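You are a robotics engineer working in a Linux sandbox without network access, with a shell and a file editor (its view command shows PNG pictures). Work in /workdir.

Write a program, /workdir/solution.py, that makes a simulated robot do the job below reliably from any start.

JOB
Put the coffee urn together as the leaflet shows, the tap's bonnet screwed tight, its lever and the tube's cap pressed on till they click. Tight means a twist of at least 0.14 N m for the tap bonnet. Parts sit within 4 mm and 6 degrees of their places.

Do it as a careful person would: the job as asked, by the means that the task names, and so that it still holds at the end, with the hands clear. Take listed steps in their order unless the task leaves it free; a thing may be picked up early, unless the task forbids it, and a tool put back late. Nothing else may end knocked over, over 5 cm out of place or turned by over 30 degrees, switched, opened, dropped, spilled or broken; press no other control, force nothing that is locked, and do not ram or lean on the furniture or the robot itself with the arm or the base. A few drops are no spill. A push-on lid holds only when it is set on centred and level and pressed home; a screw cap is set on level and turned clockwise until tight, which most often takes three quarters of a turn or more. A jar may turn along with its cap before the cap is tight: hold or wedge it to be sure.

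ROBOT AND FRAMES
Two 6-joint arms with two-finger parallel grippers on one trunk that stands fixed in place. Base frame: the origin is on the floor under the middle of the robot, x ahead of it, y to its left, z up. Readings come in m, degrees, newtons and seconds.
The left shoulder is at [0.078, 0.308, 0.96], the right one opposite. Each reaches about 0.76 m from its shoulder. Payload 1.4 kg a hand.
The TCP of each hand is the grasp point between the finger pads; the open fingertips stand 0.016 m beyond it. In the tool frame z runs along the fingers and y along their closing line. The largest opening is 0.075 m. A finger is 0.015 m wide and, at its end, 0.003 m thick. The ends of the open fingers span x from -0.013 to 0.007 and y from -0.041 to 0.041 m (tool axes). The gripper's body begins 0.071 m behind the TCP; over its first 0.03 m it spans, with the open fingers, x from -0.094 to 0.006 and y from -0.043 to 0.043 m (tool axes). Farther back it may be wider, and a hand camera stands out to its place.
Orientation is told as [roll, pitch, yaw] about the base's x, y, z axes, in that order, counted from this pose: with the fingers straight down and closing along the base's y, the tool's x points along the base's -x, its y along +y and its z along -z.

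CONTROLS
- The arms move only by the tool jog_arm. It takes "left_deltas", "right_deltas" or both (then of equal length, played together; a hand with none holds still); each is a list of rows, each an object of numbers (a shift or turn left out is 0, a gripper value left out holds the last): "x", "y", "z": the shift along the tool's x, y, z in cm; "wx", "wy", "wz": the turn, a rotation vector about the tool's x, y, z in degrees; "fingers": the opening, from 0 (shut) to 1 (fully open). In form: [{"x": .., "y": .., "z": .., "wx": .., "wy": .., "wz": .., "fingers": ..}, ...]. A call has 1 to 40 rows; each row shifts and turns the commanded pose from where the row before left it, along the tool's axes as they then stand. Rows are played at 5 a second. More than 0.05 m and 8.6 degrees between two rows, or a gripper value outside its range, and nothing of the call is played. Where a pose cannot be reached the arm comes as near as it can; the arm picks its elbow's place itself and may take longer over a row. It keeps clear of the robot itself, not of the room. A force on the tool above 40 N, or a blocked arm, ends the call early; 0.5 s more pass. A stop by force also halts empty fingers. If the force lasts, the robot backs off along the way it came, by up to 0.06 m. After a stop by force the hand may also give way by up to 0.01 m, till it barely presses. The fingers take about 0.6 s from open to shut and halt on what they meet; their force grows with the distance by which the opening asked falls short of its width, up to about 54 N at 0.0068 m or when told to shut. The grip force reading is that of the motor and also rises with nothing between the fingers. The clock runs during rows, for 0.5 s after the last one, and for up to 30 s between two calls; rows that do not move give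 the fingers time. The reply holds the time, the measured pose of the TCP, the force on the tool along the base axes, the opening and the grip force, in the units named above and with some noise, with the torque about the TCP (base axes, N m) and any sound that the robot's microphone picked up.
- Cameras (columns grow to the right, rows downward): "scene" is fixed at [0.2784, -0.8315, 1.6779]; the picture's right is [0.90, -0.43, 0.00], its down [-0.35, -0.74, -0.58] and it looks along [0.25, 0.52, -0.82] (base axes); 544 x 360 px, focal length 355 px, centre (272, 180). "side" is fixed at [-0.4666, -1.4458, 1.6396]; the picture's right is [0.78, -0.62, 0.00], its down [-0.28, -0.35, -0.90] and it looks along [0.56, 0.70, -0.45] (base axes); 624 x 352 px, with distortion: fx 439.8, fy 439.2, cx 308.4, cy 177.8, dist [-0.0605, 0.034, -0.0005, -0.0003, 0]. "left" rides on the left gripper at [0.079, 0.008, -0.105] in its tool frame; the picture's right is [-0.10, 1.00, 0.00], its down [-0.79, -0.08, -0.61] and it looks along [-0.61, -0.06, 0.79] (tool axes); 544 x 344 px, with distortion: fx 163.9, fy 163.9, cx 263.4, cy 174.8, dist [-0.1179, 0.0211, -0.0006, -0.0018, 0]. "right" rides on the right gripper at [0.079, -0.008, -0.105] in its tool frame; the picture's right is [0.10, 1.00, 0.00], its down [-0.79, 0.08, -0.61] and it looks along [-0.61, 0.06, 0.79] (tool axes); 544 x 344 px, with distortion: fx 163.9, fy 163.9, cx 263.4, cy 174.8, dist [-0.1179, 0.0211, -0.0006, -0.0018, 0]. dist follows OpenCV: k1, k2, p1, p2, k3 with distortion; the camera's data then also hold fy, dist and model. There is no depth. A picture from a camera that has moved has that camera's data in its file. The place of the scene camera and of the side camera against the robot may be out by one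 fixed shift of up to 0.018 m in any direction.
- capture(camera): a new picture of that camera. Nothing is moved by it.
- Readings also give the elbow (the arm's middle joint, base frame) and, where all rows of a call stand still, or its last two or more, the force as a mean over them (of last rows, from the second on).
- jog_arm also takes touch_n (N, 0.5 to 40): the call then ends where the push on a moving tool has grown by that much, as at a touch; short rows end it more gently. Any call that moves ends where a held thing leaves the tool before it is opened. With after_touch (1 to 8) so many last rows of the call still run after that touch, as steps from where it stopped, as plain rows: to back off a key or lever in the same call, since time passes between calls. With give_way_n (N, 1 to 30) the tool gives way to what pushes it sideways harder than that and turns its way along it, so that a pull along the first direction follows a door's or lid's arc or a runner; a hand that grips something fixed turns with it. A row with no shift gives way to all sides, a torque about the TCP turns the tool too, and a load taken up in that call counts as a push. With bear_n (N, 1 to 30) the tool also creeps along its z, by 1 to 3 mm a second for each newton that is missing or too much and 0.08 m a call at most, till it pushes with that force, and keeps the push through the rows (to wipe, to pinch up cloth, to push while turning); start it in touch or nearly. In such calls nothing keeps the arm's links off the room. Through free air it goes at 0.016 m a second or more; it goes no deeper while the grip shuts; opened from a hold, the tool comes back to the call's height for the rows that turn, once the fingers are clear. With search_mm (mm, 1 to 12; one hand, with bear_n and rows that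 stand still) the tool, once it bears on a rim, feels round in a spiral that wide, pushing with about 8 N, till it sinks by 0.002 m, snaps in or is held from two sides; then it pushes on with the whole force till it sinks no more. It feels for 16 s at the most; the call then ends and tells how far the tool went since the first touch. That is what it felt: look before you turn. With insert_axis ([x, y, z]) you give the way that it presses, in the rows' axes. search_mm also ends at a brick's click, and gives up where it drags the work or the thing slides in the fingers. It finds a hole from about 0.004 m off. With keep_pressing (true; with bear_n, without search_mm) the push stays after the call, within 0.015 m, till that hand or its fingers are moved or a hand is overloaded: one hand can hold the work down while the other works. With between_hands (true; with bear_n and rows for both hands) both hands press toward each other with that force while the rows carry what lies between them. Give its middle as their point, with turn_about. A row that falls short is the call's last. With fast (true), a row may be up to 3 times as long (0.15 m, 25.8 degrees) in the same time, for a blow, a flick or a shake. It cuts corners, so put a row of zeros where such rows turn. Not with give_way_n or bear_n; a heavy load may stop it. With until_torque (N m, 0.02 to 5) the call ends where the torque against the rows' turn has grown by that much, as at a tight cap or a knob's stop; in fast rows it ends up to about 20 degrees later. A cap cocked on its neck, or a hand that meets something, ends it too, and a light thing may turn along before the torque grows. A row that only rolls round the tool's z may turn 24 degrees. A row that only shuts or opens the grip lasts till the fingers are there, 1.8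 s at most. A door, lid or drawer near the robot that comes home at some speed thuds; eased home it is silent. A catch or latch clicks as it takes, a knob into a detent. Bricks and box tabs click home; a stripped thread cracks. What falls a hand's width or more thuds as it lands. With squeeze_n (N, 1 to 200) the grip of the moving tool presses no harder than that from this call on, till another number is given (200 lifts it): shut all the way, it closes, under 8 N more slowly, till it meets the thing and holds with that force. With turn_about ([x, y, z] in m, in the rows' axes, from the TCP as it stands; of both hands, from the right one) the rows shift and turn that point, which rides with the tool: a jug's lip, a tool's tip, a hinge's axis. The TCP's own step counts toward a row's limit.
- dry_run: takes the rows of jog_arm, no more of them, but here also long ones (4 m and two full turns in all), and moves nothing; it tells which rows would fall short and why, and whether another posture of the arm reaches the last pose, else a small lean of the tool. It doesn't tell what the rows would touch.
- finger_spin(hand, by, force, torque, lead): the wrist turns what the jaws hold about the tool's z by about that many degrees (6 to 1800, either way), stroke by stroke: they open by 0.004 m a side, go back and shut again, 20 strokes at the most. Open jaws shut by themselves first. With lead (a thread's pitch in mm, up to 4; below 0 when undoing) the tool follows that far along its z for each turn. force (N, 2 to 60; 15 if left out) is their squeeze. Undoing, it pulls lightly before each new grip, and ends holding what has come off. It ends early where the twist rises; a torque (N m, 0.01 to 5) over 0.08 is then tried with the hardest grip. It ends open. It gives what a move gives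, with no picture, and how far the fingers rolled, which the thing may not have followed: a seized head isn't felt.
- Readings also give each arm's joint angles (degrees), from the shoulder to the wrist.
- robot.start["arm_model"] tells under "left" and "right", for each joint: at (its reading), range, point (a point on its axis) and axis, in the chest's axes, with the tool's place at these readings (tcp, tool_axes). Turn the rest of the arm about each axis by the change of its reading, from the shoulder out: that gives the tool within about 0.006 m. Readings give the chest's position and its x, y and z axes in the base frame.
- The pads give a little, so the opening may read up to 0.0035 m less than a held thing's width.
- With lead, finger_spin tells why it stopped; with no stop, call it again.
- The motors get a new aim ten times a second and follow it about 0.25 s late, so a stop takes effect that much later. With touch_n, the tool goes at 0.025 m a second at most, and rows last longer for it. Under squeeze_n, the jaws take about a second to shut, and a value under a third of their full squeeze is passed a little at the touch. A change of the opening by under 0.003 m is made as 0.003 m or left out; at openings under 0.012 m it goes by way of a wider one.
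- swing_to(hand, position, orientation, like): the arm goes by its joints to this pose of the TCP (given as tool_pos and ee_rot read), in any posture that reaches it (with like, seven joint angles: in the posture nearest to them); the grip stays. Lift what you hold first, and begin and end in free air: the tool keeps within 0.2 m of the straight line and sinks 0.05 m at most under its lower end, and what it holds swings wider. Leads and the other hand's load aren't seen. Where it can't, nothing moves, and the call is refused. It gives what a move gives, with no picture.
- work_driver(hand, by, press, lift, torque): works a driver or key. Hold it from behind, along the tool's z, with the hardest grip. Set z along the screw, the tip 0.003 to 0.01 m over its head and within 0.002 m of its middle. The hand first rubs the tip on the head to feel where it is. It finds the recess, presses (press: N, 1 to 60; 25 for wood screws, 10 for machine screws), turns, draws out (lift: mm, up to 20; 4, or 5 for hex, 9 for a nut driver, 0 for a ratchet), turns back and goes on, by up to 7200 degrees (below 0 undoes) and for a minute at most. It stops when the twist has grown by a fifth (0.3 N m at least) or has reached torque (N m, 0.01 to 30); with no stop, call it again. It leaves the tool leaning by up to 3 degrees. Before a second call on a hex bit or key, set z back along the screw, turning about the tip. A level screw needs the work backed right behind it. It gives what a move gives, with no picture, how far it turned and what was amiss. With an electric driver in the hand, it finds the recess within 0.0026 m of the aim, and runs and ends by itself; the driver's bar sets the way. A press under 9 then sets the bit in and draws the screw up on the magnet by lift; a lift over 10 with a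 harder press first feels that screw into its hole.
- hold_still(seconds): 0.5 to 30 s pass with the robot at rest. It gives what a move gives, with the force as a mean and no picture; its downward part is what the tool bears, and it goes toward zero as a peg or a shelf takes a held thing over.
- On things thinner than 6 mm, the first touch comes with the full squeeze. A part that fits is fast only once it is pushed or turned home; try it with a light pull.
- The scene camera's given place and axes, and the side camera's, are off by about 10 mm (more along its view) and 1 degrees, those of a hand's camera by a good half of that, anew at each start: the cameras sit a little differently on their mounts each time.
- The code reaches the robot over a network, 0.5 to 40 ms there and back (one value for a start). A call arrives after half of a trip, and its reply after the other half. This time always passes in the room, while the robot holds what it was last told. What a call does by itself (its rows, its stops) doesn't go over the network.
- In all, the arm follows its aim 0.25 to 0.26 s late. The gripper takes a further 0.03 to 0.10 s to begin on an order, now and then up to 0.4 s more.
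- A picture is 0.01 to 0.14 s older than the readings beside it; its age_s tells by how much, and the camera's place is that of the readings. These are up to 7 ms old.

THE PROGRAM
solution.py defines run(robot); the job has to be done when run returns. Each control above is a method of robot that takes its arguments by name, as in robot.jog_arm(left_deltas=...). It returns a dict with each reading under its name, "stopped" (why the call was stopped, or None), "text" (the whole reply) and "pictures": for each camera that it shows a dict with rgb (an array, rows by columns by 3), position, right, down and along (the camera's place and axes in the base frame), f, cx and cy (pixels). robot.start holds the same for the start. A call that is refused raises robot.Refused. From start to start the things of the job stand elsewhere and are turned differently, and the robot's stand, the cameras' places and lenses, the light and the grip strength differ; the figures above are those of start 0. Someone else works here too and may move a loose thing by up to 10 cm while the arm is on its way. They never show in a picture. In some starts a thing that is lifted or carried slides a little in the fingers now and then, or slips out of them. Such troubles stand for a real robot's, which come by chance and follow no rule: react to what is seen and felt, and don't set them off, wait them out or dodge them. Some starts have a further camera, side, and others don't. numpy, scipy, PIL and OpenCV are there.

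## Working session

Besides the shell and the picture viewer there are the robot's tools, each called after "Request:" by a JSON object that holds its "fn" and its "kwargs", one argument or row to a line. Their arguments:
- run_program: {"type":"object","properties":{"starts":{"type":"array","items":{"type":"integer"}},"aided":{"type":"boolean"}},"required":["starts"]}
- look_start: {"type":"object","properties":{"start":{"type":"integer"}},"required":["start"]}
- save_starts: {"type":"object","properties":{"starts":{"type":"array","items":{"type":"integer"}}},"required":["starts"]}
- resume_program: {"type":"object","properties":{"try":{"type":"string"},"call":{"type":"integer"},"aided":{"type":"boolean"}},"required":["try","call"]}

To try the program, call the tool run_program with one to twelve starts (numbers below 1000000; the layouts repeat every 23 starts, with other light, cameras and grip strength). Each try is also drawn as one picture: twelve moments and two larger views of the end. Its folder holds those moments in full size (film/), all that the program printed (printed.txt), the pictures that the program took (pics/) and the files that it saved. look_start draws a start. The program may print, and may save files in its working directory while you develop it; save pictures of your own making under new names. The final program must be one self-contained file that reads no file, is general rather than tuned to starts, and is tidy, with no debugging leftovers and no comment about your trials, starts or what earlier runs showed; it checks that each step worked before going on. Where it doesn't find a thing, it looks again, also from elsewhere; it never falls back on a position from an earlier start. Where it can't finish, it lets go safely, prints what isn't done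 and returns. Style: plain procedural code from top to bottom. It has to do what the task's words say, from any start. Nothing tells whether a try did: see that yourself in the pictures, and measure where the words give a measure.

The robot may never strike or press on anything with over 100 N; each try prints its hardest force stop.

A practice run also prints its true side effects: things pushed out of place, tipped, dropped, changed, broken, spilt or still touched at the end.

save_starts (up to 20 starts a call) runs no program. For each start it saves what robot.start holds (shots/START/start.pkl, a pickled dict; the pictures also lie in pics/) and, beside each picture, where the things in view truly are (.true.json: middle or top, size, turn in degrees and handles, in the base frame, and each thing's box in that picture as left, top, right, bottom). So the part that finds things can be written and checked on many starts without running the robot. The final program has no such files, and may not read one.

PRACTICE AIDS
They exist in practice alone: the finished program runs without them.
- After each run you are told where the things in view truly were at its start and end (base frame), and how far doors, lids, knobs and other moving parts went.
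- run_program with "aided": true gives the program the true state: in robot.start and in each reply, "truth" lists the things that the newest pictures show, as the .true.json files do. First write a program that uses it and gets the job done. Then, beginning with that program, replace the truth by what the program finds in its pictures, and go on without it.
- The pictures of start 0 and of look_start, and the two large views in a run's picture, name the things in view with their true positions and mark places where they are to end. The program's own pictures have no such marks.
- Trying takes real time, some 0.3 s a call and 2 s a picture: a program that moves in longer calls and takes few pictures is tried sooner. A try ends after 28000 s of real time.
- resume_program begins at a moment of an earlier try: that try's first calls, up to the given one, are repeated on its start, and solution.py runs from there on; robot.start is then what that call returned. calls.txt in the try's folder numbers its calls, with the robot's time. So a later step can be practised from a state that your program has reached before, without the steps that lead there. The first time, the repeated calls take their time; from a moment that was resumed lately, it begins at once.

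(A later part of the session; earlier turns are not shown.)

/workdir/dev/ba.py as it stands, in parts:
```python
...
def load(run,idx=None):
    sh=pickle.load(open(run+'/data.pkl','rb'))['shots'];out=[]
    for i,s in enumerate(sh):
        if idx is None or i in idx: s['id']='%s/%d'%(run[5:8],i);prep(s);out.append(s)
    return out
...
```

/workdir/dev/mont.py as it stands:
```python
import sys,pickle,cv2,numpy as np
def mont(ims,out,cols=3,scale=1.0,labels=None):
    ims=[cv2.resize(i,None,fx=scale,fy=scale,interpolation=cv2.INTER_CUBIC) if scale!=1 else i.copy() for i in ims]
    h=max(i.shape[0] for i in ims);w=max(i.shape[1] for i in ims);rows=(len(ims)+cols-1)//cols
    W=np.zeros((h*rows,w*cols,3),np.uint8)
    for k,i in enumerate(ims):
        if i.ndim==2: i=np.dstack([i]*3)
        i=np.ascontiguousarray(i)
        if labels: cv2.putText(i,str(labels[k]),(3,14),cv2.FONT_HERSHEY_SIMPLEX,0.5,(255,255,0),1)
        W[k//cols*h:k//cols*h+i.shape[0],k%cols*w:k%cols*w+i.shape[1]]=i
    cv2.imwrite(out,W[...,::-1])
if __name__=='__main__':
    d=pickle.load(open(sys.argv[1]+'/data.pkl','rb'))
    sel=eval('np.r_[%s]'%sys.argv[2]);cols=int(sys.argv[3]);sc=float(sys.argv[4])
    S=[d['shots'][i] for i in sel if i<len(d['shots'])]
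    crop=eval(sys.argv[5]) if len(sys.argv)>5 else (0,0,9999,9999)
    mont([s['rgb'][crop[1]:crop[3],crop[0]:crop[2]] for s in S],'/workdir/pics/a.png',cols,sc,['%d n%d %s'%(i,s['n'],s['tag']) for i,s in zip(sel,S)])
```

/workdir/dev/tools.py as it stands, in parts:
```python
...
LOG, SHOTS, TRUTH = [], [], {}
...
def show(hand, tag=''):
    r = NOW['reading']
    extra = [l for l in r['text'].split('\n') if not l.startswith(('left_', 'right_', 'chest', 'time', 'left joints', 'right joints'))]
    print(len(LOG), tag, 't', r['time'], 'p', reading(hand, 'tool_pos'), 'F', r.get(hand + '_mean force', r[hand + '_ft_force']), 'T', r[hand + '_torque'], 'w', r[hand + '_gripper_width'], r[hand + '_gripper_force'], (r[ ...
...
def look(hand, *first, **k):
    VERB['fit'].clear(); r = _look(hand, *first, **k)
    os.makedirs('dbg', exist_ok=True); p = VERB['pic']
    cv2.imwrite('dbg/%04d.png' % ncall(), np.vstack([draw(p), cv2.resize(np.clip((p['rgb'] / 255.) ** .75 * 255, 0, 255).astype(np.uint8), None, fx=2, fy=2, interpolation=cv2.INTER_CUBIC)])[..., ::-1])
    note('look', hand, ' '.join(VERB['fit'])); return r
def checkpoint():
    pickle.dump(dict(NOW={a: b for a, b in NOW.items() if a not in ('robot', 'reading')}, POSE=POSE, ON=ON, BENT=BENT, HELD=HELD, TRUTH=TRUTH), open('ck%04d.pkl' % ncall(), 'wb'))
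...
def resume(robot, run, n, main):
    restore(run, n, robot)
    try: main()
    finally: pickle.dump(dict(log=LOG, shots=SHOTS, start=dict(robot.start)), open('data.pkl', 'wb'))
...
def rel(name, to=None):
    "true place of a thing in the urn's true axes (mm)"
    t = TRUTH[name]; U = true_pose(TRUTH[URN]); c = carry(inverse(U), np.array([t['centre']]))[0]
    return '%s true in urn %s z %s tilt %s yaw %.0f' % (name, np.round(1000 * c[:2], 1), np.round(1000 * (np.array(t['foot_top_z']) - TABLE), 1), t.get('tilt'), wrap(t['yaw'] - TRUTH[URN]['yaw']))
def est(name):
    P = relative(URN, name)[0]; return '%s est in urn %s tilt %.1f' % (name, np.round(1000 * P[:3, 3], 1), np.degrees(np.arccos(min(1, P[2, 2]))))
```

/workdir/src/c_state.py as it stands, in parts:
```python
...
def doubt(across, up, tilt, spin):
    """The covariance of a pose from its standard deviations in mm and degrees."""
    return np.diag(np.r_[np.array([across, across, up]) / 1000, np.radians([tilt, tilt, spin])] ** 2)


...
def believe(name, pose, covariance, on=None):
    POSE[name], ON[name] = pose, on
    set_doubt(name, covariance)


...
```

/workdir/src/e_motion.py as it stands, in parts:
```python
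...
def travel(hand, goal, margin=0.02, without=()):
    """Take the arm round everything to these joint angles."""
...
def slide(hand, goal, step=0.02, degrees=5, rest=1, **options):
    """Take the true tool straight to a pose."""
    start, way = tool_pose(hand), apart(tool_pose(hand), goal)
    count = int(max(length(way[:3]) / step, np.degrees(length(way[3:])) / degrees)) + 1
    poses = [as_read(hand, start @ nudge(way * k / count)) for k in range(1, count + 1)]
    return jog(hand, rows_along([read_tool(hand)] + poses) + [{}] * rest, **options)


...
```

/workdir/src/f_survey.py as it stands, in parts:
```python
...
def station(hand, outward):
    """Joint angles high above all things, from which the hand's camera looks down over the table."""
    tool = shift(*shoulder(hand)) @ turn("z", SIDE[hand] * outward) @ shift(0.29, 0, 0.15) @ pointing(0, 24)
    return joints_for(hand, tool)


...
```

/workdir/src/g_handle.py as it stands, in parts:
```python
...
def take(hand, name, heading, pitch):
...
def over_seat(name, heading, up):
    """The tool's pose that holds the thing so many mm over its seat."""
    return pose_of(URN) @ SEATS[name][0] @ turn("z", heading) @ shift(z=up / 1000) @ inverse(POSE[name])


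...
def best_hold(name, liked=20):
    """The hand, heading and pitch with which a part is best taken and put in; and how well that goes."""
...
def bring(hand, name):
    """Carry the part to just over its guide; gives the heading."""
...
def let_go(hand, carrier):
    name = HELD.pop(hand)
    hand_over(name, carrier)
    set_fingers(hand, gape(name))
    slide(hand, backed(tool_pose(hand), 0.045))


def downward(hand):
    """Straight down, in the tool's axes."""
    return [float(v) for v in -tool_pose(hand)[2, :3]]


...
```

```bash
cd /workdir; cat src/f_survey.py src/g_handle.py; cat dev/tools.py dev/load.py
```

```text
# ---------------------------------------------------------------- looking round

def station(hand, outward):
    """Joint angles high above all things, from which the hand's camera looks down over the table."""
    tool = shift(*shoulder(hand)) @ turn("z", SIDE[hand] * outward) @ shift(0.29, 0, 0.15) @ pointing(0, 24)
    return joints_for(hand, tool)


def look_round(outward_angles):
    """Pictures from both hands, each at these stations."""
    pictures = []
    for hand in SIDE:
        set_fingers(hand, 0.014)
        travel(hand, station(hand, outward_angles[-1]))
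    for hand in SIDE:
        for outward in outward_angles:
            travel(hand, station(hand, outward))
            pictures.append(photograph(hand))
    return pictures


def placed(solids, pose):
    return [dict(solid, at=pose @ solid["at"]) for solid in solids]


def nearest_first(pictures, name):
    def distance(picture):
        recall(picture)
        return length(relative(picture["camera"], name)[0][:3, 3])
    return sorted(pictures, key=distance)


def choose(name, candidates, covariance, pictures, solids):
    """Believe the candidate pose that fits best in the pictures nearest to it, if it fits well."""
    merits = []
    for pose in candidates:
        believe(name, pose, covariance)
        shares = []
        for picture in nearest_first(pictures, name):
            recall(picture)
            found = trial(picture, name, solids) if len(shares) < 4 else None
            shares += [found["share"]] if found else []
        merits.append((sum(shares) + 0.3) / (len(shares) + 0.6))
    POSE.pop(name, None)
    if max(merits, default=0) > 0.68:
        believe(name, candidates[int(np.argmax(merits))], covariance)
    return name in POSE


def confirm(name, pictures, solids=None):
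    for picture in nearest_first(pictures, name):
        recall(picture)
        observe(picture, name, solids)


def urn_yaw(pictures):
    """By how much the urn has to be turned for its tap and handles to agree best with the pictures."""
    yaws, merit = np.arange(0.0, 360, 3), np.zeros(120)
    samples = edge_samples(SHAPES[URN][len(URN_BODY):], 0.007)
    for picture in pictures:
        recall(picture)
        poses = relative(picture["camera"], URN)[0] @ turn("z", yaws)
        scores, shows, _ = edge_scores(picture, samples, poses, 2)
        for k in np.flatnonzero(shows.any(1)):
            merit[k] += ((scores[k] - 0.15) * shows[k] * unhidden(picture, URN, samples, poses[k])).sum()
    return yaws[merit.argmax()]


def find_everything(pictures):
    """Find the things that are not known yet, the large ones first: they also show how the cameras truly look."""
    loaded_board = SHAPES[BOARD] + [solid for name, pose in ON_BOARD.items() for solid in placed(SHAPES[name], pose)]
    plan = [(URN, URN_BODY, 0.012, [0.0], 0.036), (SPREADER, None, 0.008, [0.0], 0.016), (LID, None, 0.008, [0.0], 0.016),
            (BASKET, None, 0.006, [0.0], 0.012), (LEAFLET, None, 0.025, np.arange(-150.0, 20, 7), 0.0),
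            (BOARD, loaded_board, 0.014, np.arange(0.0, 360, 10), 0.014), (STEM, None, 0.006, [0.0], 0.006),
            (CAP, None, 0.005, [0.0], 0.005), (BONNET, None, 0.005, [0.0], 0.005)]
    for name, solids, step, yaws, blur in plan:
        if name in POSE:
            continue
        candidates = seek(name, pictures, URN_BODY[2:] if name == URN else solids or SHAPES[name], step, yaws, blur)
        if choose(name, candidates, doubt(1000 * (blur + step / 2), 0.3, 0.1, 6 if len(yaws) > 1 else 0), pictures, solids):
            confirm(name, pictures, solids)
            if name == URN:
                believe(URN, POSE[URN] @ turn("z", urn_yaw(pictures)), doubt(5, 0.3, 0.1, 4))
                confirm(URN, pictures)
            if name == BOARD:
                for part, pose in ON_BOARD.items():
                    believe(part, pose, doubt(0.7, 0.3, 0.5, 2 * (part == LEVER)), BOARD)
    take_readings(NOW["reading"])


def survey():
    pictures = [prepare(hand, NOW["robot"].start["pictures"][hand]) for hand in SIDE]
    for picture, hand in zip(pictures, SIDE):
        observe(picture, hand)
        mask_the_hand(picture)
    pictures += look_round([-40, 0, 45]) + [photograph("scene")]
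    find_everything(pictures)


def look(hand, *first):
    """Take a picture with the hand's camera and correct the filter by all that it shows, these things first."""
    picture = photograph(hand)
    if hand in HELD:
        add_doubt(HELD[hand], doubt(0.3, 0.5, 1, 0))
    names = list(first) + [name for name in SHAPES if name in POSE and name not in first + (LEAFLET,) and ON[name] != URN]
    return {name: observe(picture, name) for name in names}


# ---------------------------------------------------------------- taking hold

# Where the pads hold a thing: height on its axis, its width there, how far beyond the TCP (mm); and the squeeze (N).
GRIPS = {PLUNGER: (48, 9.2, 9, 25), SPRING: (11.5, 15.6, 11, 8), BONNET: (11.5, 42.5, 11, 20), LEVER: (47, 21.5, 2, 50), GLASS: (169, 12, 10, 12),
         CAP: (16, 29.2, 8, 40), STEM: (181, 9.8, 7, 40), BASKET: (62, 16, 7, 50), SPREADER: (13.5, 28, 12, 40), LID: (41, 33.8, 9, 50)}
PITCHES = np.arange(-30.0, 81, 5)


def grip(name, heading, pitch):
    """The tool's pose in the axes of a thing that it holds."""
    height, _, beyond, _ = GRIPS[name]
    return shift(z=height / 1000) @ pointing(heading, pitch) @ shift(0.002, 0, -beyond / 1000)


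def gape(name):
    """The opening with which the fingers go round a thing."""
    return GRIPS[name][1] / 1000 + 0.016


def backed(tool, distance):
    """The tool drawn back, half along the fingers and half upward."""
    result = tool.copy()
    result[..., :3, 3] += distance * unit(UP - tool[..., :3, 2])
    return result


def ease(hand, tools, solids, width):
    """How comfortably the arm passes through each row of tool poses: up to 2, and below 0 where it cannot."""
    q = aim(hand, tools)
    joints = slack(q).min(-1)
    merit, able = np.full(joints.shape, -1.0), joints > 3
    if able.any():
        balls = hand_balls(width)
        far = length(balls[:, :3]) > 0.045 + width / 4
        body, tips = (clearance(hand, q[able].reshape(-1, 6), solids, b).reshape(-1, q.shape[-2]).min(1) for b in (balls[far], balls[~far]))
        twist = (np.abs(q[able][:, 0, 4] - 90) + np.abs(q[able][:, 0, 5])) / 1000
        merit[able] = np.where((body > 0.004) & (tips > -0.001), np.minimum(joints[able] / 25, 1) + np.minimum(body / 0.025, 1) - twist, -1)
    return merit


def headings_for(name):
    return np.arange(0.0, 360, 180 if name == LEVER else 10)


def ease_of_taking(hand, name):
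    """By pitch and heading."""
    tools = pose_of(name) @ grip(name, headings_for(name)[None, :], PITCHES[:, None])
    return ease(hand, np.stack([tools, shift(z=0.035) @ tools, backed(tools, 0.045)], -3), room(hand), gape(name))


def settle(hand, goal, within=0.0006):
    """Take the tool to a pose, and make up for what the joints' friction leaves undone."""
    for _ in range(3):
        reply = slide(hand, goal)
        if reply["stopped"]:
            raise Trouble(f"the {hand} hand was stopped: {reply['stopped']}")
        if length(apart(tool_pose(hand), goal)[:3]) < within:
            break


def seat_in_fingers(hand, name):
    """The pads have centred the thing and set it square to their closing line."""
    hand_over(name, hand)
    HELD[hand], height = name, GRIPS[name][0] / 1000
    closing = POSE[name][1, :3]
    lean = unit(np.cross(UP, closing))
    centred = POSE[name] @ shift(z=height) @ nudge(np.r_[0, 0, 0, -closing[2] * lean]) @ shift(z=-height)
    centred[1, 3] = 0
    fixed = np.array([np.r_[closing, 0, 0, 0] / 0.0002, np.r_[0, 0, 0, lean] / 0.005])
    add_doubt(name, doubt(0.5, 0.5, 1, 0) + 400 * np.linalg.pinv(fixed.T @ fixed))
    correct(hand, name, centred, fixed.T @ fixed)


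def respin(name, degrees):
    """Turn the axes of a thing that looks the same when turned."""
    change = np.eye(6 * len(SLOTS))
    change[SLOT[name], SLOT[name]] = adjoint(turn("z", -degrees))
    POSE[name], NOW["doubt"] = POSE[name] @ turn("z", degrees), change @ NOW["doubt"] @ change.T


def take(hand, name, heading, pitch):
    def goal():
        return pose_of(name) @ grip(name, 0, pitch)

    respin(name, heading)
    set_fingers(hand, gape(name))
    views = aim(hand, np.array([backed(goal(), distance) for distance in (0.13, 0.1, 0.07, 0.045)]))
    travel(hand, views[np.argmax(clearance(hand, views, room(hand), tool_balls(hand)) > 0.015)])
    look(hand, name)
    travel(hand, aim(hand, backed(goal(), 0.04)), 0.01)
    look(hand, name)
    settle(hand, goal(), 0.001)
    set_fingers(hand, 0, squeeze_n=GRIPS[name][3])
    seat_in_fingers(hand, name)
    slide(hand, shift(z=0.035) @ tool_pose(hand), 0.012)
    look(hand, name)


# ---------------------------------------------------------------- putting in

# Where a part ends, in the urn's axes; how far above that it meets its guide, and how far above it is let go (mm).
SEATS = {PLUNGER: (TAP @ shift(z=0.078), 36, 2), SPRING: (TAP @ shift(z=0.097), 35, 18), BONNET: (TAP @ shift(z=0.1025), 29.5, 0), LEVER: (TAP @ shift(z=0.1205), 11.5, 0),
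         GLASS: (GAUGE @ shift(z=0.075), 172, 18), CAP: (GAUGE @ shift(z=0.236), 14, 0)}


def ease_of_putting(hand, name, holds):
    """By hold (the tool in the thing's axes) and heading."""
    seat, mouth, free = SEATS[name]
    base = pose_of(URN) @ seat @ turn("z", headings_for(name))
    low, high = (base[None] @ shift(z=up / 1000) @ holds[:, None] for up in (free, mouth + 20))
    return ease(hand, np.stack([low, high, backed(low, 0.045)], -3), room(hand, [name]), GRIPS[name][1] / 1000 + 0.008)


def over_seat(name, heading, up):
    """The tool's pose that holds the thing so many mm over its seat."""
    return pose_of(URN) @ SEATS[name][0] @ turn("z", heading) @ shift(z=up / 1000) @ inverse(POSE[name])


def off_seat(name):
    """Where the thing is against its seat, in mm."""
    return 1000 * (inverse(SEATS[name][0]) @ relative(URN, name)[0])[:3, 3]


def best_hold(name, liked=20):
    """The hand, heading and pitch with which a part is best taken and put in; and how well that goes."""
    options = []
    for hand in SIDE:
        taking = ease_of_taking(hand, name)
        putting = ease_of_putting(hand, name, grip(name, 0, PITCHES)).max(1)
        merit = np.minimum(taking.max(1), putting) + 0.1 * (taking.max(1) + putting) - 0.005 * np.abs(PITCHES - liked)
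        k = merit.argmax()
        options.append((merit[k], hand, headings_for(name)[taking[k].argmax()], PITCHES[k]))
    return max(options)


def bring(hand, name):
    """Carry the part to just over its guide; gives the heading."""
    merit = ease_of_putting(hand, name, inverse(POSE[name])[None])[0]
    heading, mouth = headings_for(name)[merit.argmax()], SEATS[name][1]
    travel(hand, aim(hand, over_seat(name, heading, mouth + 20)))
    look(hand, name, URN)
    settle(hand, over_seat(name, heading, mouth + 4))
    look(hand, name, URN)
    settle(hand, over_seat(name, heading, mouth + 2), 0.0004)
    return heading


def let_go(hand, carrier):
    name = HELD.pop(hand)
    hand_over(name, carrier)
    set_fingers(hand, gape(name))
    slide(hand, backed(tool_pose(hand), 0.045))


def downward(hand):
    """Straight down, in the tool's axes."""
    return [float(v) for v in -tool_pose(hand)[2, :3]]


def orbit(hand, name, degrees, drop=0.0, **options):
    """Swing the hand round the thing's upright axis; gives the degrees that it went."""
    start, count = tool_pose(hand), int(abs(degrees) / 8) + 1
    axis = shift(*pose_of(name)[:3, 3])
    poses = [as_read(hand, axis @ turn("z", degrees * k / count) @ shift(z=-drop * k / count) @ inverse(axis) @ start) for k in range(1, count + 1)]
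    reply = jog(hand, rows_along([read_tool(hand)] + poses) + [{}], **options)
    return wrap(bearing((tool_pose(hand) @ inverse(start))[:, 0]) - degrees / 2) + degrees / 2, reply["stopped"]


THREAD = 0.002


def screw_tight(hand, heading):
    """Turn the bonnet clockwise, stroke by stroke, till the twist stops the hand twice running."""
    free = ease_of_putting(hand, BONNET, inverse(POSE[BONNET])[None])[0]
    free = np.roll(free, -int(heading / 10)) > 0.7 * free.max()
    left, right = 10 * (np.argmin(free[:10].tolist() + [False]) - 1), 10 * np.argmin(free[:-10:-1].tolist() + [False])
    at, total, stops = 0.0, 0.0, 0
    print('range', left, right)
    while total < 1800:
        went, stopped = orbit(hand, BONNET, -right - at, THREAD * (right + at) / 360, until_torque=0.2)
        at, total = at + went, total - went
        stops = (stops + 1 if went > -30 else 1) if stopped else 0
        print('went %.0f %.0f' % (went, total), stopped, 'z %.1f' % off_seat(BONNET)[2], reading(hand, 'torque'), reading(hand, 'ft_force'), rel(BONNET)[22:], TRUTH[URN]['yaw'])
        if stops >= 2:
            return
        hold = POSE[BONNET]
        set_fingers(hand, gape(BONNET))
        at += orbit(hand, BONNET, left - at)[0]
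        settle(hand, over_seat(BONNET, heading + at, max(0, 5.7 - 1000 * THREAD * total / 360)))
        set_fingers(hand, 0, squeeze_n=GRIPS[BONNET][3])
# ---- development helpers (exec'd after the source parts)
import pickle, time
np.set_printoptions(precision=4, suppress=True, linewidth=170)
LOG, SHOTS, TRUTH = [], [], {}
_call = call
def note_truth(r):
    t = r.get('truth')
    if t:
        for x in (t if isinstance(t, list) else t['things']): TRUTH[x['name']] = x
def call(control, **k):
    r = _call(control, **k); note_truth(r)
    LOG.append((len(LOG) + 1, control, k, {a: b for a, b in r.items() if a != 'pictures'}))
    if control == 'capture':
        p = dict(r['pictures'][k['camera']])
        p.update(cam=k['camera'], n=len(LOG), tag=NOW.get('tag', ''), read={a: b for a, b in NOW['reading'].items() if a not in ('pictures', 'truth', 'text', 'arm_model')}, truth=dict(TRUTH), held=dict(HELD), pose={a: b.copy() for a, b in POSE.items()})
        SHOTS.append(p)
    return r
def shot(cam, tag=''):
    NOW['tag'] = tag; return call('capture', camera=cam)['pictures'][cam]
def true_pose(t):
    c = np.array(t['centre'], float); y = t['yaw']
    if t['name'] == URN:
        y -= 90; c[:2] -= 0.04184 * np.array([np.cos(np.radians(y)), np.sin(np.radians(y))])
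    return standing(c[0], c[1], y, t['foot_top_z'][0])
def use_truth():
    for n, t in TRUTH.items():
        if n in SHAPES and n not in HELD.values(): believe(n, true_pose(t), doubt(0.5, 0.2, 0.1, 0.5))
def show(hand, tag=''):
    r = NOW['reading']
    extra = [l for l in r['text'].split('\n') if not l.startswith(('left_', 'right_', 'chest', 'time', 'left joints', 'right joints'))]
    print(len(LOG), tag, 't', r['time'], 'p', reading(hand, 'tool_pos'), 'F', r.get(hand + '_mean force', r[hand + '_ft_force']), 'T', r[hand + '_torque'], 'w', r[hand + '_gripper_width'], r[hand + '_gripper_force'], (r['stopped'] or '')[:60], [e for e in extra if not e.startswith('stopped')])
def tr(n):
    t = TRUTH[n]; print('   truth', n, true_pose(t)[:3, 3], 'yaw', t['yaw'], 'tilt', t.get('tilt'), t['foot_top_z'])
def experiment(robot, main):
    begin(robot); note_truth(robot.start)
    try: main()
    finally: pickle.dump(dict(log=LOG, shots=SHOTS, start=dict(robot.start)), open('data.pkl', 'wb'))
CAM0 = {h: np.array(m) for h, m in dict(
    left=[[-0.10, -0.79, -0.61, 0.0794], [1.0, -0.08, -0.06, 0.0068], [0, -0.61, 0.79, -0.1034], [0, 0, 0, 1]],
    right=[[0.10, -0.79, -0.61, 0.080], [1.0, 0.08, 0.06, -0.0067], [0, -0.61, 0.79, -0.105], [0, 0, 0, 1]]).items()}
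def rand_view(hand, target, dist, margin=0.035, pitch=(-15, 65), down=(0, 90), n=3000, spread=0.5):
    "a random free pose from which the target is in the clear part of the picture"
    R = RANDOM
    ax = pointing(bearing(target - shoulder(hand)) + R.uniform(-110, 110, n), R.uniform(*pitch, n), R.normal(0, 18, n))
    d = unit(np.c_[R.uniform(-spread, spread, n), R.uniform(-0.7, -0.05, n), np.ones(n)]) * R.uniform(*dist, n)[:, None]
    p = carry(CAM0[hand], d); off = np.einsum('nij,nj->ni', ax[:, :3, :3], p)
    look = np.einsum('nij,nj->ni', ax[:, :3, :3], unit(p - CAM0[hand][:3, 3])); el = np.degrees(np.arcsin(-look[:, 2]))
    ax[:, :3, 3] = target - off; q = joints_for(hand, ax)
    ok = (slack(q) > 3) & (el > down[0]) & (el < down[1]); q = q[ok]
    if len(q): q = q[clearance(hand, q, room(hand), tool_balls(hand)) > margin]
    if not len(q): return None
    q = q[:4]; return q[np.argmin(np.abs(q - angles(hand)).max(1))]
def visit(hand, target, dist, tag, **k):
    q = rand_view(hand, np.array(target), dist, **k)
    if q is None: print('no view', tag); return
    try: travel(hand, q, 0.03)
    except Trouble as e: print(tag, e); return
    jog(hand, [{}]); shot(hand, tag); use_truth()

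def draw(picture, names=None, k=2.0, gamma=0.75):
    im = cv2.resize(np.clip((picture['rgb'] / 255.) ** gamma * 255, 0, 255).astype(np.uint8), None, fx=k, fy=k, interpolation=cv2.INTER_CUBIC)
    hand = ON[picture['camera']]
    for n in (names or [n for n in SHAPES if n in POSE] + ([hand] if hand else [])):
        pose = inverse(pose_of(picture['camera'])) @ pose_of(n)
        S_ = finger_edges(picture['width']) if n in SIDE else edge_samples(SHAPES[n], 3 * max(length(pose[:3, 3]), 0.1) / picture['f'])
        P, _, sh = outline(S_, pose)
        if n not in SIDE: sh = edge_scores(picture, S_, pose, 1)[1] & unhidden(picture, n, S_, pose)
        for u in project(picture, carry(pose, P))[sh]: cv2.circle(im, tuple(((u + .5) * k * 16 - 8).astype(int)), 12, (255, 0, 255), -1, cv2.LINE_AA, 4)
    return im
class Fake:
    class Refused(Exception): pass
    def __init__(s, start): s.start = start
def mont(ims, out='/workdir/pics/a.png', cols=3, scale=1.0, labels=None):
    import sys; sys.path.insert(0, '/workdir/dev'); import mont as M; M.mont(ims, out, cols, scale, labels)

# ---- overlays, checkpoints
import os
VERB = dict(fit=[], on=True, base=0)
_trial = trial
def trial(picture, name, *a, **k):
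    f = _trial(picture, name, *a, **k); VERB['last'] = f; return f
_observe = observe
def observe(picture, name, *a, **k):
    r = _observe(picture, name, *a, **k); f = VERB.get('last'); VERB['pic'] = picture
    if f: VERB['fit'].append('%s%s %.2f/%d/%.0f' % ('' if r else '!', name.split()[-1], f['share'], f['count'], f['surprise']))
    return r
def ncall(): return VERB['base'] + len(LOG)
def note(*a):
    with open('notes.txt', 'a') as f: print(ncall(), '%.0fs' % NOW['reading']['time'], *a, file=f)
_look = look
def look(hand, *first, **k):
    VERB['fit'].clear(); r = _look(hand, *first, **k)
    os.makedirs('dbg', exist_ok=True); p = VERB['pic']
    cv2.imwrite('dbg/%04d.png' % ncall(), np.vstack([draw(p), cv2.resize(np.clip((p['rgb'] / 255.) ** .75 * 255, 0, 255).astype(np.uint8), None, fx=2, fy=2, interpolation=cv2.INTER_CUBIC)])[..., ::-1])
    note('look', hand, ' '.join(VERB['fit'])); return r
def checkpoint():
    pickle.dump(dict(NOW={a: b for a, b in NOW.items() if a not in ('robot', 'reading')}, POSE=POSE, ON=ON, BENT=BENT, HELD=HELD, TRUTH=TRUTH), open('ck%04d.pkl' % ncall(), 'wb'))
def restore(run, n, robot=None):
    d = pickle.load(open(glob.glob(f'/workdir/runs/{run}*/ck{n:04d}.pkl')[0], 'rb')); VERB['base'] = n
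    for a, b in d.items(): globals()[a].update(b)
    if robot is not None:
        NOW['robot'] = robot; take_readings(robot.start); note_truth(robot.start)
def resume(robot, run, n, main):
    restore(run, n, robot)
    try: main()
    finally: pickle.dump(dict(log=LOG, shots=SHOTS, start=dict(robot.start)), open('data.pkl', 'wb'))
import glob
def rel(name, to=None):
    "true place of a thing in the urn's true axes (mm)"
    t = TRUTH[name]; U = true_pose(TRUTH[URN]); c = carry(inverse(U), np.array([t['centre']]))[0]
    return '%s true in urn %s z %s tilt %s yaw %.0f' % (name, np.round(1000 * c[:2], 1), np.round(1000 * (np.array(t['foot_top_z']) - TABLE), 1), t.get('tilt'), wrap(t['yaw'] - TRUTH[URN]['yaw']))
def est(name):
    P = relative(URN, name)[0]; return '%s est in urn %s tilt %.1f' % (name, np.round(1000 * P[:3, 3], 1), np.degrees(np.arccos(min(1, P[2, 2]))))
import glob as _g
for _f in sorted(_g.glob('/workdir/src/*.py'))+['/workdir/dev/tools.py']:
    exec(compile(open(_f).read(),_f,'exec'),globals())
```

```bash
cd /workdir; cat solution.py; ls runs/018_start18; cat runs/018_start18/printed.txt | tail -40; cat dev/lay.py; ls shots; ls pics
```

```text
exec(open('/workdir/dev/load.py').read())
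def main():
    name=LEVER; hand='left'; h=180
    GRIPS[LEVER]=(9,19.4,9,50)
    for off in ((0.003,0),(0,0.003),(-0.002,-0.002)):
        slide(hand, shift(*off)@over_seat(name,h,16)); slide(hand, shift(*off)@over_seat(name,h,2), 0.004, touch_n=5); show(hand,'down'); print(est(name),'|',rel(name))
        r=jog(hand,[{}]*2,bear_n=7,search_mm=4,insert_axis=downward(hand)); show(hand,'search'); print(est(name),'|',rel(name))
        if off[0]>=0: slide(hand,shift(z=0.02)@tool_pose(hand)); look(hand,name,URN)
    for f in (12,16,20,24):
        r=jog(hand,[{}]*4,bear_n=f,insert_axis=downward(hand)); show(hand,'bear'); print(est(name),'|',rel(name),TRUTH[URN]['tilt'])
        if 'snap' in r['text']: break
    look(hand,name); let_go(hand,URN); look(hand,URN,name); print(est(name),'|',rel(name)); checkpoint()
def run(robot): resume(robot,'019',180,main)
calls.txt
ck0197.pkl
ck0205.pkl
ck0207.pkl
ck0209.pkl
ck0211.pkl
ck0213.pkl
ck0215.pkl
ck0218.pkl
data.pkl
dbg
film
film.png
notes.txt
pics
printed.txt
solution.py
left [1.8 1.8 1.7 1.7 1.6 1.6 1.5 1.7 1.9 2.  2.  2.  2.  2.  2.  2.  2.  2.  1.9 1.9 1.9 1.8 1.6] [-1.  -1.  -1.  -1.  -1.  -1.  -1.  -1.  -1.  -1.  -1.  -1.  -1.  -1.  -1.  -1.  -1.  -1.  -1.  -1.   1.9  2.   2. ]
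right [-1.  -1.  -1.  -1.  -1.  -1.  -1.  -1.  -1.  -1.  -1.  -1.  -1.  -1.  -1.  -1.  -1.  -1.  -1.   1.1  1.2  1.2  1.5] [-1.  -1.  -1.  -1.  -1.  -1.  -1.  -1.  -1.  -1.  -1.  -1.  -1.  -1.  -1.  -1.  -1.  -1.   0.7  1.9  2.   2.   2. ]
2.0208265886755896 left 40.0 70.0
9 taken t 310.6 p [0.386  0.2349 0.9469] F [0.0, -0.5, -1.3] T [0.0, 0.05, 0.01] w 0.0108 24.3  []
sight tube est in urn [ 269.6 -144.5   37.7] tilt 0.2 | sight tube true in urn [ 267.3 -145.6] z [ 37. 212.] tilt 0 yaw 5
150.0 sight tube est in urn [ 70.  99. 249.] tilt 0.4 | sight tube true in urn [ 70.8 100.3] z [246. 421.] tilt 0 yaw 20
18 down t 323.1 p [ 0.5497 -0.0347  1.1462] F [2.4, -1.9, 0.8] T [0.04, -0.01, 0.0] w 0.0108 24.4  []
sight tube est in urn [ 70.3  98.4 233.6] tilt 0.3 | sight tube true in urn [ 71.8 100.4] z [231. 406.] tilt 0 yaw 20
20 down t 325.1 p [ 0.55   -0.0361  1.1276] F [1.6, -0.5, 1.1] T [0.03, -0.02, -0.01] w 0.0108 24.5  []
sight tube est in urn [ 69.6  99.8 215.2] tilt 0.4 | sight tube true in urn [ 70.8 100.3] z [213. 388.] tilt 0 yaw 20
22 down t 329.3 p [ 0.548  -0.0359  1.0679] F [1.4, 0.3, 0.1] T [0.02, 0.0, 0.0] w 0.0108 24.4  []
sight tube est in urn [ 70.3 100.4 155.8] tilt 0.1 | sight tube true in urn [ 70.8 100.3] z [153. 328.] tilt 1 yaw 20
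24 down t 332.9 p [ 0.548  -0.0358  1.0201] F [0.3, 0.7, 0.4] T [-0.03, -0.01, 0.0] w 0.0108 24.4  []
sight tube est in urn [ 69.7 100.8 107.9] tilt 0.1 | sight tube true in urn [ 70.8 100.3] z [106. 281.] tilt 1 yaw 20
26 down t 334.7 p [ 0.5474 -0.0358  1.0084] F [0.3, -0.8, 1.1] T [0.06, 0.04, 0.01] w 0.0108 24.7  []
sight tube est in urn [ 69.5 101.3  96.1] tilt 0.5 | sight tube true in urn [ 69.8 100.2] z [ 94. 270.] tilt 1 yaw 20
sight tube est in urn [ 69.7 101.3  96.2] tilt 0.4 | sight tube true in urn [70.  99.2] z [ 83. 258.] tilt 0 yaw 22
import sys;sys.path[:0]=['/workdir/dev','/workdir']
import json,glob,numpy as np,cv2
from shapes import truth_pose
from mont import mont
def truth(s):
    T={}
    for f in glob.glob(f'/workdir/shots/{s}/**/*.true.json',recursive=True):
        d=json.load(open(f))
        for t in (d if isinstance(d,list) else d['things']): T[t['name']]=t
    return T
if __name__=='__main__':
  ims=[]
  for s in range(23):
    T=truth(s);im=np.full((230,400,3),255,np.uint8);k=260
    P=lambda p:(int(210-p[1]*k),int(290-p[0]*k))
    for h in(-.3,.3):
        for r in(.52,.7): cv2.circle(im,P((.06,h)),int(r*k),(220,220,220),1,16)
    for n,t in T.items():
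        c,y=truth_pose(t);d=np.array([np.cos(np.radians(y)),np.sin(np.radians(y)),0]);e=np.array([-d[1],d[0],0])
        if n=='coffee urn':
            cv2.circle(im,P(c),int(.092*k),(0,0,0),2,16);cv2.line(im,P(c),P(c+d*.185),(0,0,0),3,16);cv2.line(im,P(c-e*.133),P(c+e*.133),(120,120,120),1,16);cv2.circle(im,P(c+.072*d+.097*e),3,(0,0,255),-1)
        elif n in('leaflet','tap parts board'):
            a,b=np.array(t['size'][:2])/2;cv2.polylines(im,[np.array([P(c+i*a*d+j*b*e) for i,j in[(1,1),(1,-1),(-1,-1),(-1,1)]])],True,(150,100,0),1,16)
            if n=='leaflet' and s<3: print(t)
        else: cv2.circle(im,P(c),int(t['size'][0]/2*k),{'pump stem':(255,0,0),'tap bonnet':(0,150,0),'tube cap':(200,0,200)}.get(n,(0,100,200)),1,16)
    cv2.putText(im,str(s),(3,20),0,.6,(0,0,0),2);cv2.rectangle(im,(0,0),(399,229),(0,0,0));ims.append(im)
  mont(ims,'/workdir/pics/a.png',4)
0
1
10
11
12
13
14
15
16
17
18
19
2
20
21
22
23
24
25
26
27
28
29
3
30
31
32
33
34
35
36
37
38
39
4
5
6
7
8
9
a.png
b.png
leaf.png
m0.png
m1.png
```

View /workdir/start0/pics/000_scene.png

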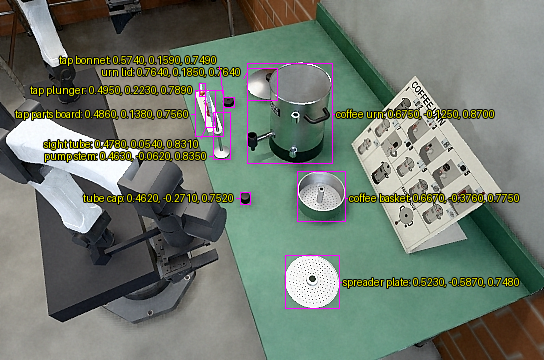

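View /workdir/pics/leaf.png

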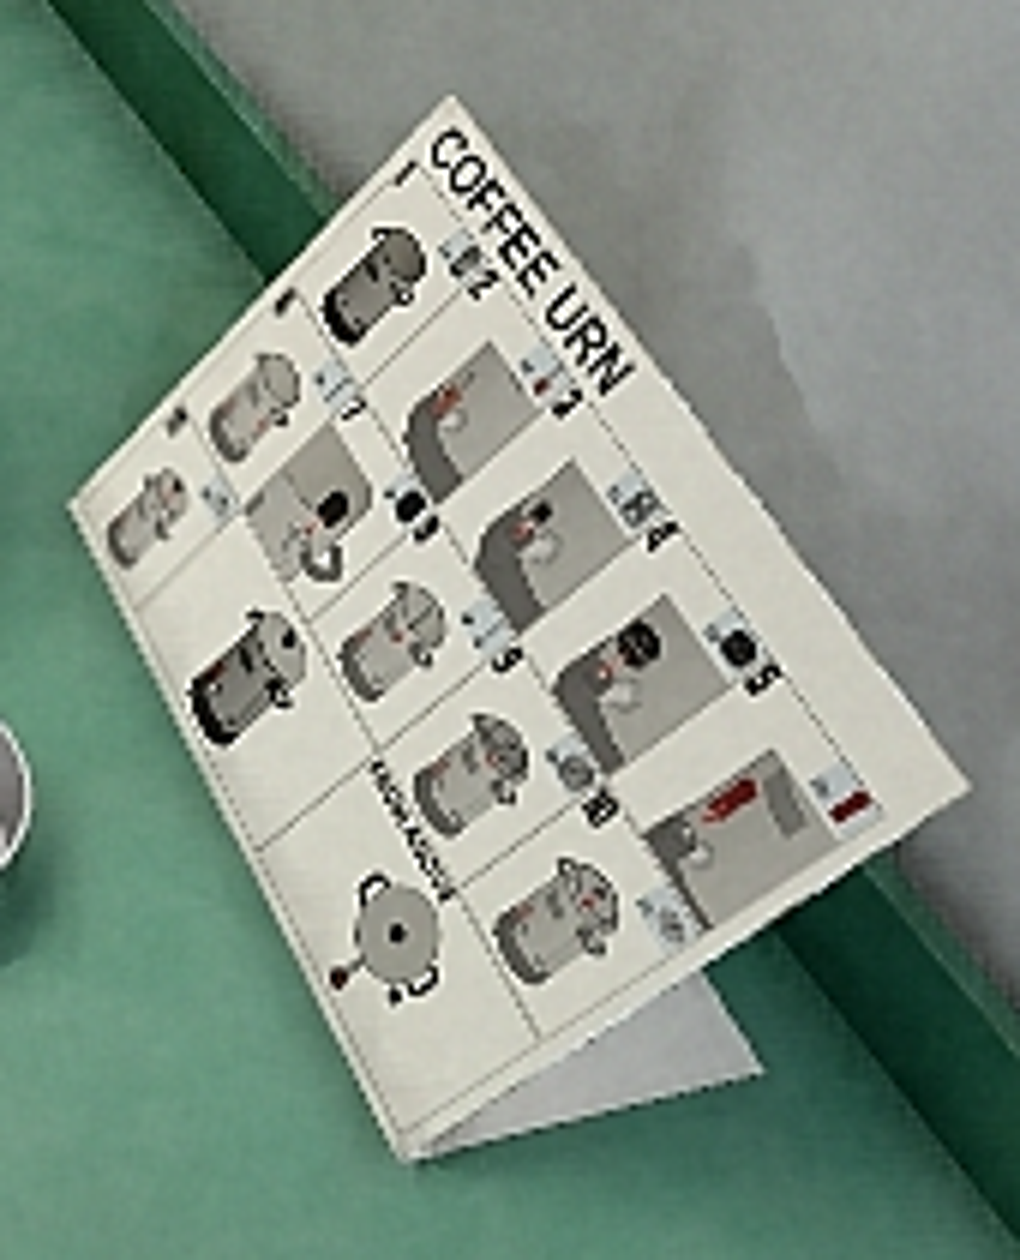

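```bash
cd /workdir; python3 dev/lay.py | head -5; cat runs/018_start18/solution.py; cat runs/018_start18/calls.txt | tail -5
```

```text
exec(open('/workdir/dev/load.py').read())
def main():
    believe(LEVER,SEATS[LEVER][0],doubt(.5,.5,1,1),URN)
    name=GLASS
    for hand in SIDE: print(hand,np.round(ease_of_taking(hand,name).max(1),1),np.round(ease_of_putting(hand,name,grip(name,0,PITCHES)).max(1),1))
    m,hand,h,p=best_hold(name); print(m,hand,h,p)
    if hand=='right': travel('left',station('left',45))
    take(hand,name,h,p); show(hand,'taken'); print(est(name),'|',rel(name)); checkpoint()
    h=bring(hand,name); look(hand,name,URN); print(h,est(name),'|',rel(name)); checkpoint()
    for up in (160,140,80,30,18):
        slide(hand, over_seat(name,h,up), 0.004, touch_n=6); show(hand,'down'); look(hand,name,URN); print(est(name),'|',rel(name)); checkpoint()
        if off_seat(name)[2]>up+4: return
    let_go(hand,URN); look(hand,URN); print(est(name),'|',rel(name)); checkpoint()
def run(robot): resume(robot,'017',188,main)
214 334.7 s jog_arm
215 334.7 s capture
216 335.9 s jog_arm
217 337.2 s jog_arm
218 337.2 s capture
```

View /workdir/pics/a.png

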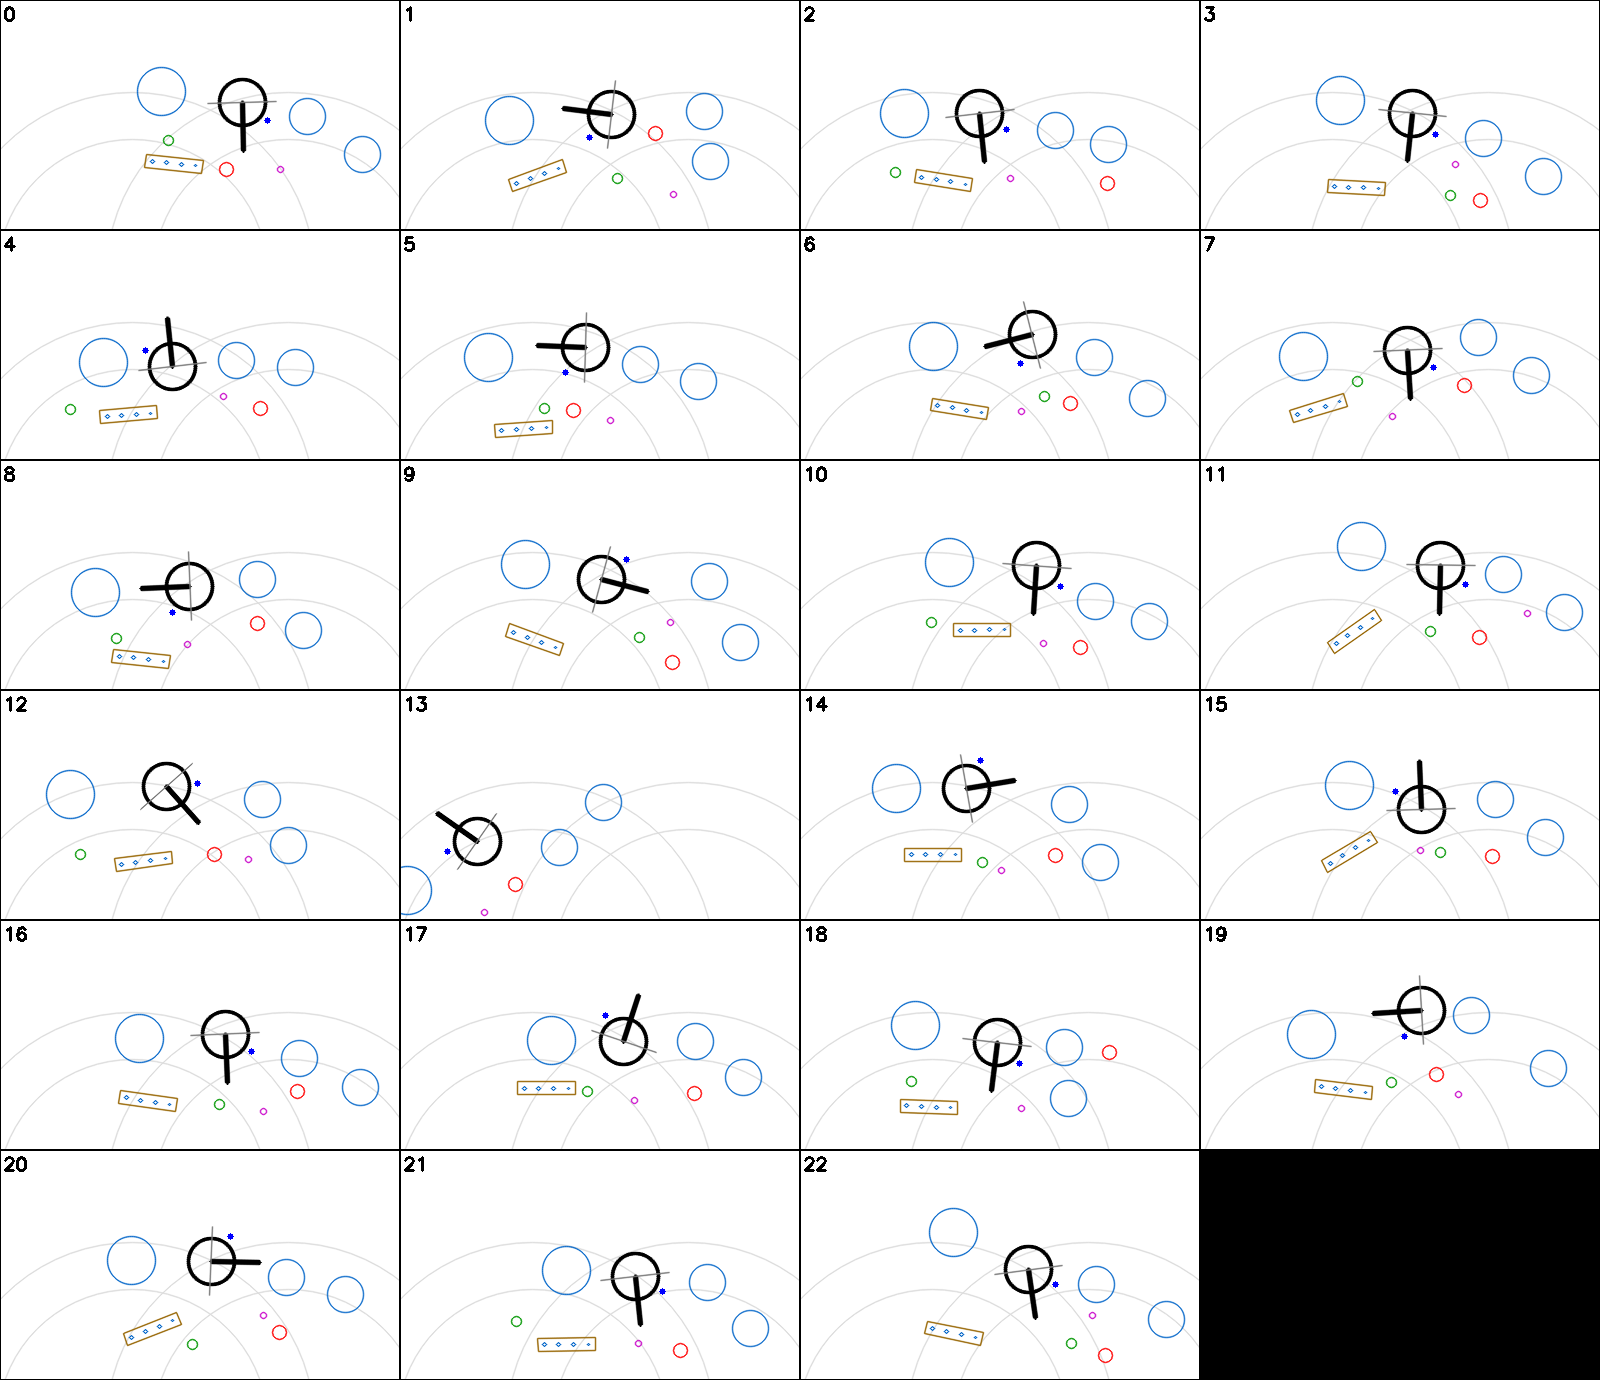

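```bash
cd /workdir; sed -i 's/GLASS: (GAUGE @ shift(z=0.075), 172, 18), CAP: (GAUGE @ shift(z=0.236), 14, 0)}/GLASS: (GAUGE @ shift(z=0.083), 164, 10), CAP: (GAUGE @ shift(z=0.236), 22, 0)}/; s/LEVER: (47, 21.5, 2, 50)/LEVER: (11, 19.4, 11, 50)/; s/add_doubt(HELD\[hand\], doubt(0.3, 0.5, 1, 0))/add_doubt(HELD[hand], doubt(0.3, 0.4, 0.4, 0))/' src/*.py
cat > solution.py <<'E'
exec(open('/workdir/dev/load.py').read())
def main():
    believe(GLASS,SEATS[GLASS][0],doubt(.5,.5,.3,0),URN)
    name=CAP
    m,hand,h,p=best_hold(name); print(m,hand,h,p)
    if hand=='right': travel('left',station('left',45))
    take(hand,name,h,p); show(hand,'taken'); print(est(name),'|',rel(name)); checkpoint()
    h=bring(hand,name); look(hand,name,URN); print(h,est(name),'|',rel(name)); checkpoint()
    slide(hand, over_seat(name,h,-4), 0.003, touch_n=5); show(hand,'down'); look(hand,name,URN); print(est(name),'|',rel(name)); checkpoint()
    for f in (6,10,14,18,22):
        r=jog(hand,[{}]*4,bear_n=f,insert_axis=downward(hand)); show(hand,'bear'); print(est(name),'|',rel(name),TRUTH[URN]['tilt'])
        if 'heard' in r['text']: break
    look(hand,name); let_go(hand,URN); look(hand,URN,name); print(est(name),'|',rel(name),rel(GLASS)); checkpoint()
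def run(robot): resume(robot,'018',218,main)
E
```

```text
(no output)
```

Request:
{"fn": "resume_program", "kwargs": {
  "try": "018_start18",
  "call": 218,
  "aided": true
}}

```text
start 18: the program crashed; ended at 349 s after 10 calls; force stops 0; side effects: urn tube cap is still touched; picture: runs/022_start18/film.png
truly, at the start (base frame, m): coffee urn middle [0.599, 0.055, 0.87], turned -97.0 degrees; tap plunger middle [0.401, 0.397, 0.789], turned -92.0 degrees; tap spring middle [0.399, 0.342, 0.77], turned -92.0 degrees; sight tube middle [0.394, 0.227, 0.831], turned -92.0 degrees; pump stem middle [0.605, -0.381, 0.835], turned 54.0 degrees; coffee basket middle [0.625, -0.209, 0.775], turned 30.0 degrees; spreader plate middle [0.429, -0.224, 0.748], turned 177.0 degrees; urn lid middle [0.709, 0.364, 0.764], turned 26.0 degrees; tap bonnet middle [0.496, 0.377, 0.749], turned -167.0 degrees; tap lever middle [0.396, 0.284, 0.788], turned -92.0 degrees; tube cap middle [0.391, -0.045, 0.752], turned -22.0 degrees; tap parts board middle [0.397, 0.312, 0.756], turned -92.0 degrees
truly, at the end (base frame, m): coffee urn middle [0.599, 0.055, 0.87], turned -97.0 degrees; tap plunger middle [0.478, 0.071, 0.845], turned -53.0 degrees; sight tube middle [0.558, -0.039, 0.91], turned -80.0 degrees; pump stem middle [0.605, -0.381, 0.835], turned 54.0 degrees; coffee basket middle [0.625, -0.209, 0.775], turned 30.0 degrees; spreader plate middle [0.429, -0.224, 0.748], turned 177.0 degrees; urn lid middle [0.709, 0.364, 0.764], turned 26.0 degrees; tap bonnet middle [0.478, 0.07, 0.851], turned 101.0 degrees; tap lever middle [0.466, 0.073, 0.89], turned -98.0 degrees; tube cap middle [0.39, -0.045, 0.785], turned -22.0 degrees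; tap parts board middle [0.397, 0.312, 0.756], turned -92.0 degrees
-0.9004837216010054 left 310.0 20.0
10 taken t 348.7 p [ 0.3852 -0.0463  0.7998] F [-0.6, 1.2, -1.9] T [0.01, -0.02, -0.02] w 0.029 33.8  []
tube cap est in urn [237.6 125.2  35.2] tilt 0.4 | tube cap true in urn [237.1 124.7] z [33. 58.] tilt 0 yaw 75
Traceback (most recent call last):
  File "solution.py", line 14, in run
    def run(robot): resume(robot,'018',218,main)
                    ~~~~~~^^^^^^^^^^^^^^^^^^^^^^
  File "/workdir/dev/tools.py", line 105, in resume
    try: main()
         ~~~~^^
  File "solution.py", line 8, in main
    h=bring(hand,name); look(hand,name,URN); print(h,est(name),'|',rel(name)); checkpoint()
  File "/workdir/src/g_handle.py", line 142, in bring
    travel(hand, aim(hand, over_seat(name, heading, mouth + 20)))
    ~~~~~~^^^^^^^^^^^^^^^^^^^^^^^^^^^^^^^^^^^^^^^^^^^^^^^^^^^^^^^
  File "/workdir/src/e_motion.py", line 173, in travel
    path = route(hand, angles(hand), goal, solids, balls, margin) or route(hand, angles(hand), goal, solids, balls, margin / 2)
           ~~~~~^^^^^^^^^^^^^^^^^^^^^^^^^^^^^^^^^^^^^^^^^^^^^^^^^
  File "/workdir/src/e_motion.py", line 116, in route
    if grow(trees[0], goal) == 1:
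       ~~~~^^^^^^^^^^^^^^^^
  File "/workdir/src/e_motion.py", line 103, in grow
    share = free_share(tree[nearest][0], toward)
  File "/workdir/src/e_motion.py", line 93, in free_share
    line = between(a, b)
  File "/workdir/src/e_motion.py", line 85, in between
    return np.linspace(a, b, int(np.abs(b - a).max() / step) + 2)
                             ~~~^^^^^^^^^^^^^^^^^^^^^^^^^^^^
ValueError: cannot convert float NaN to integer
```

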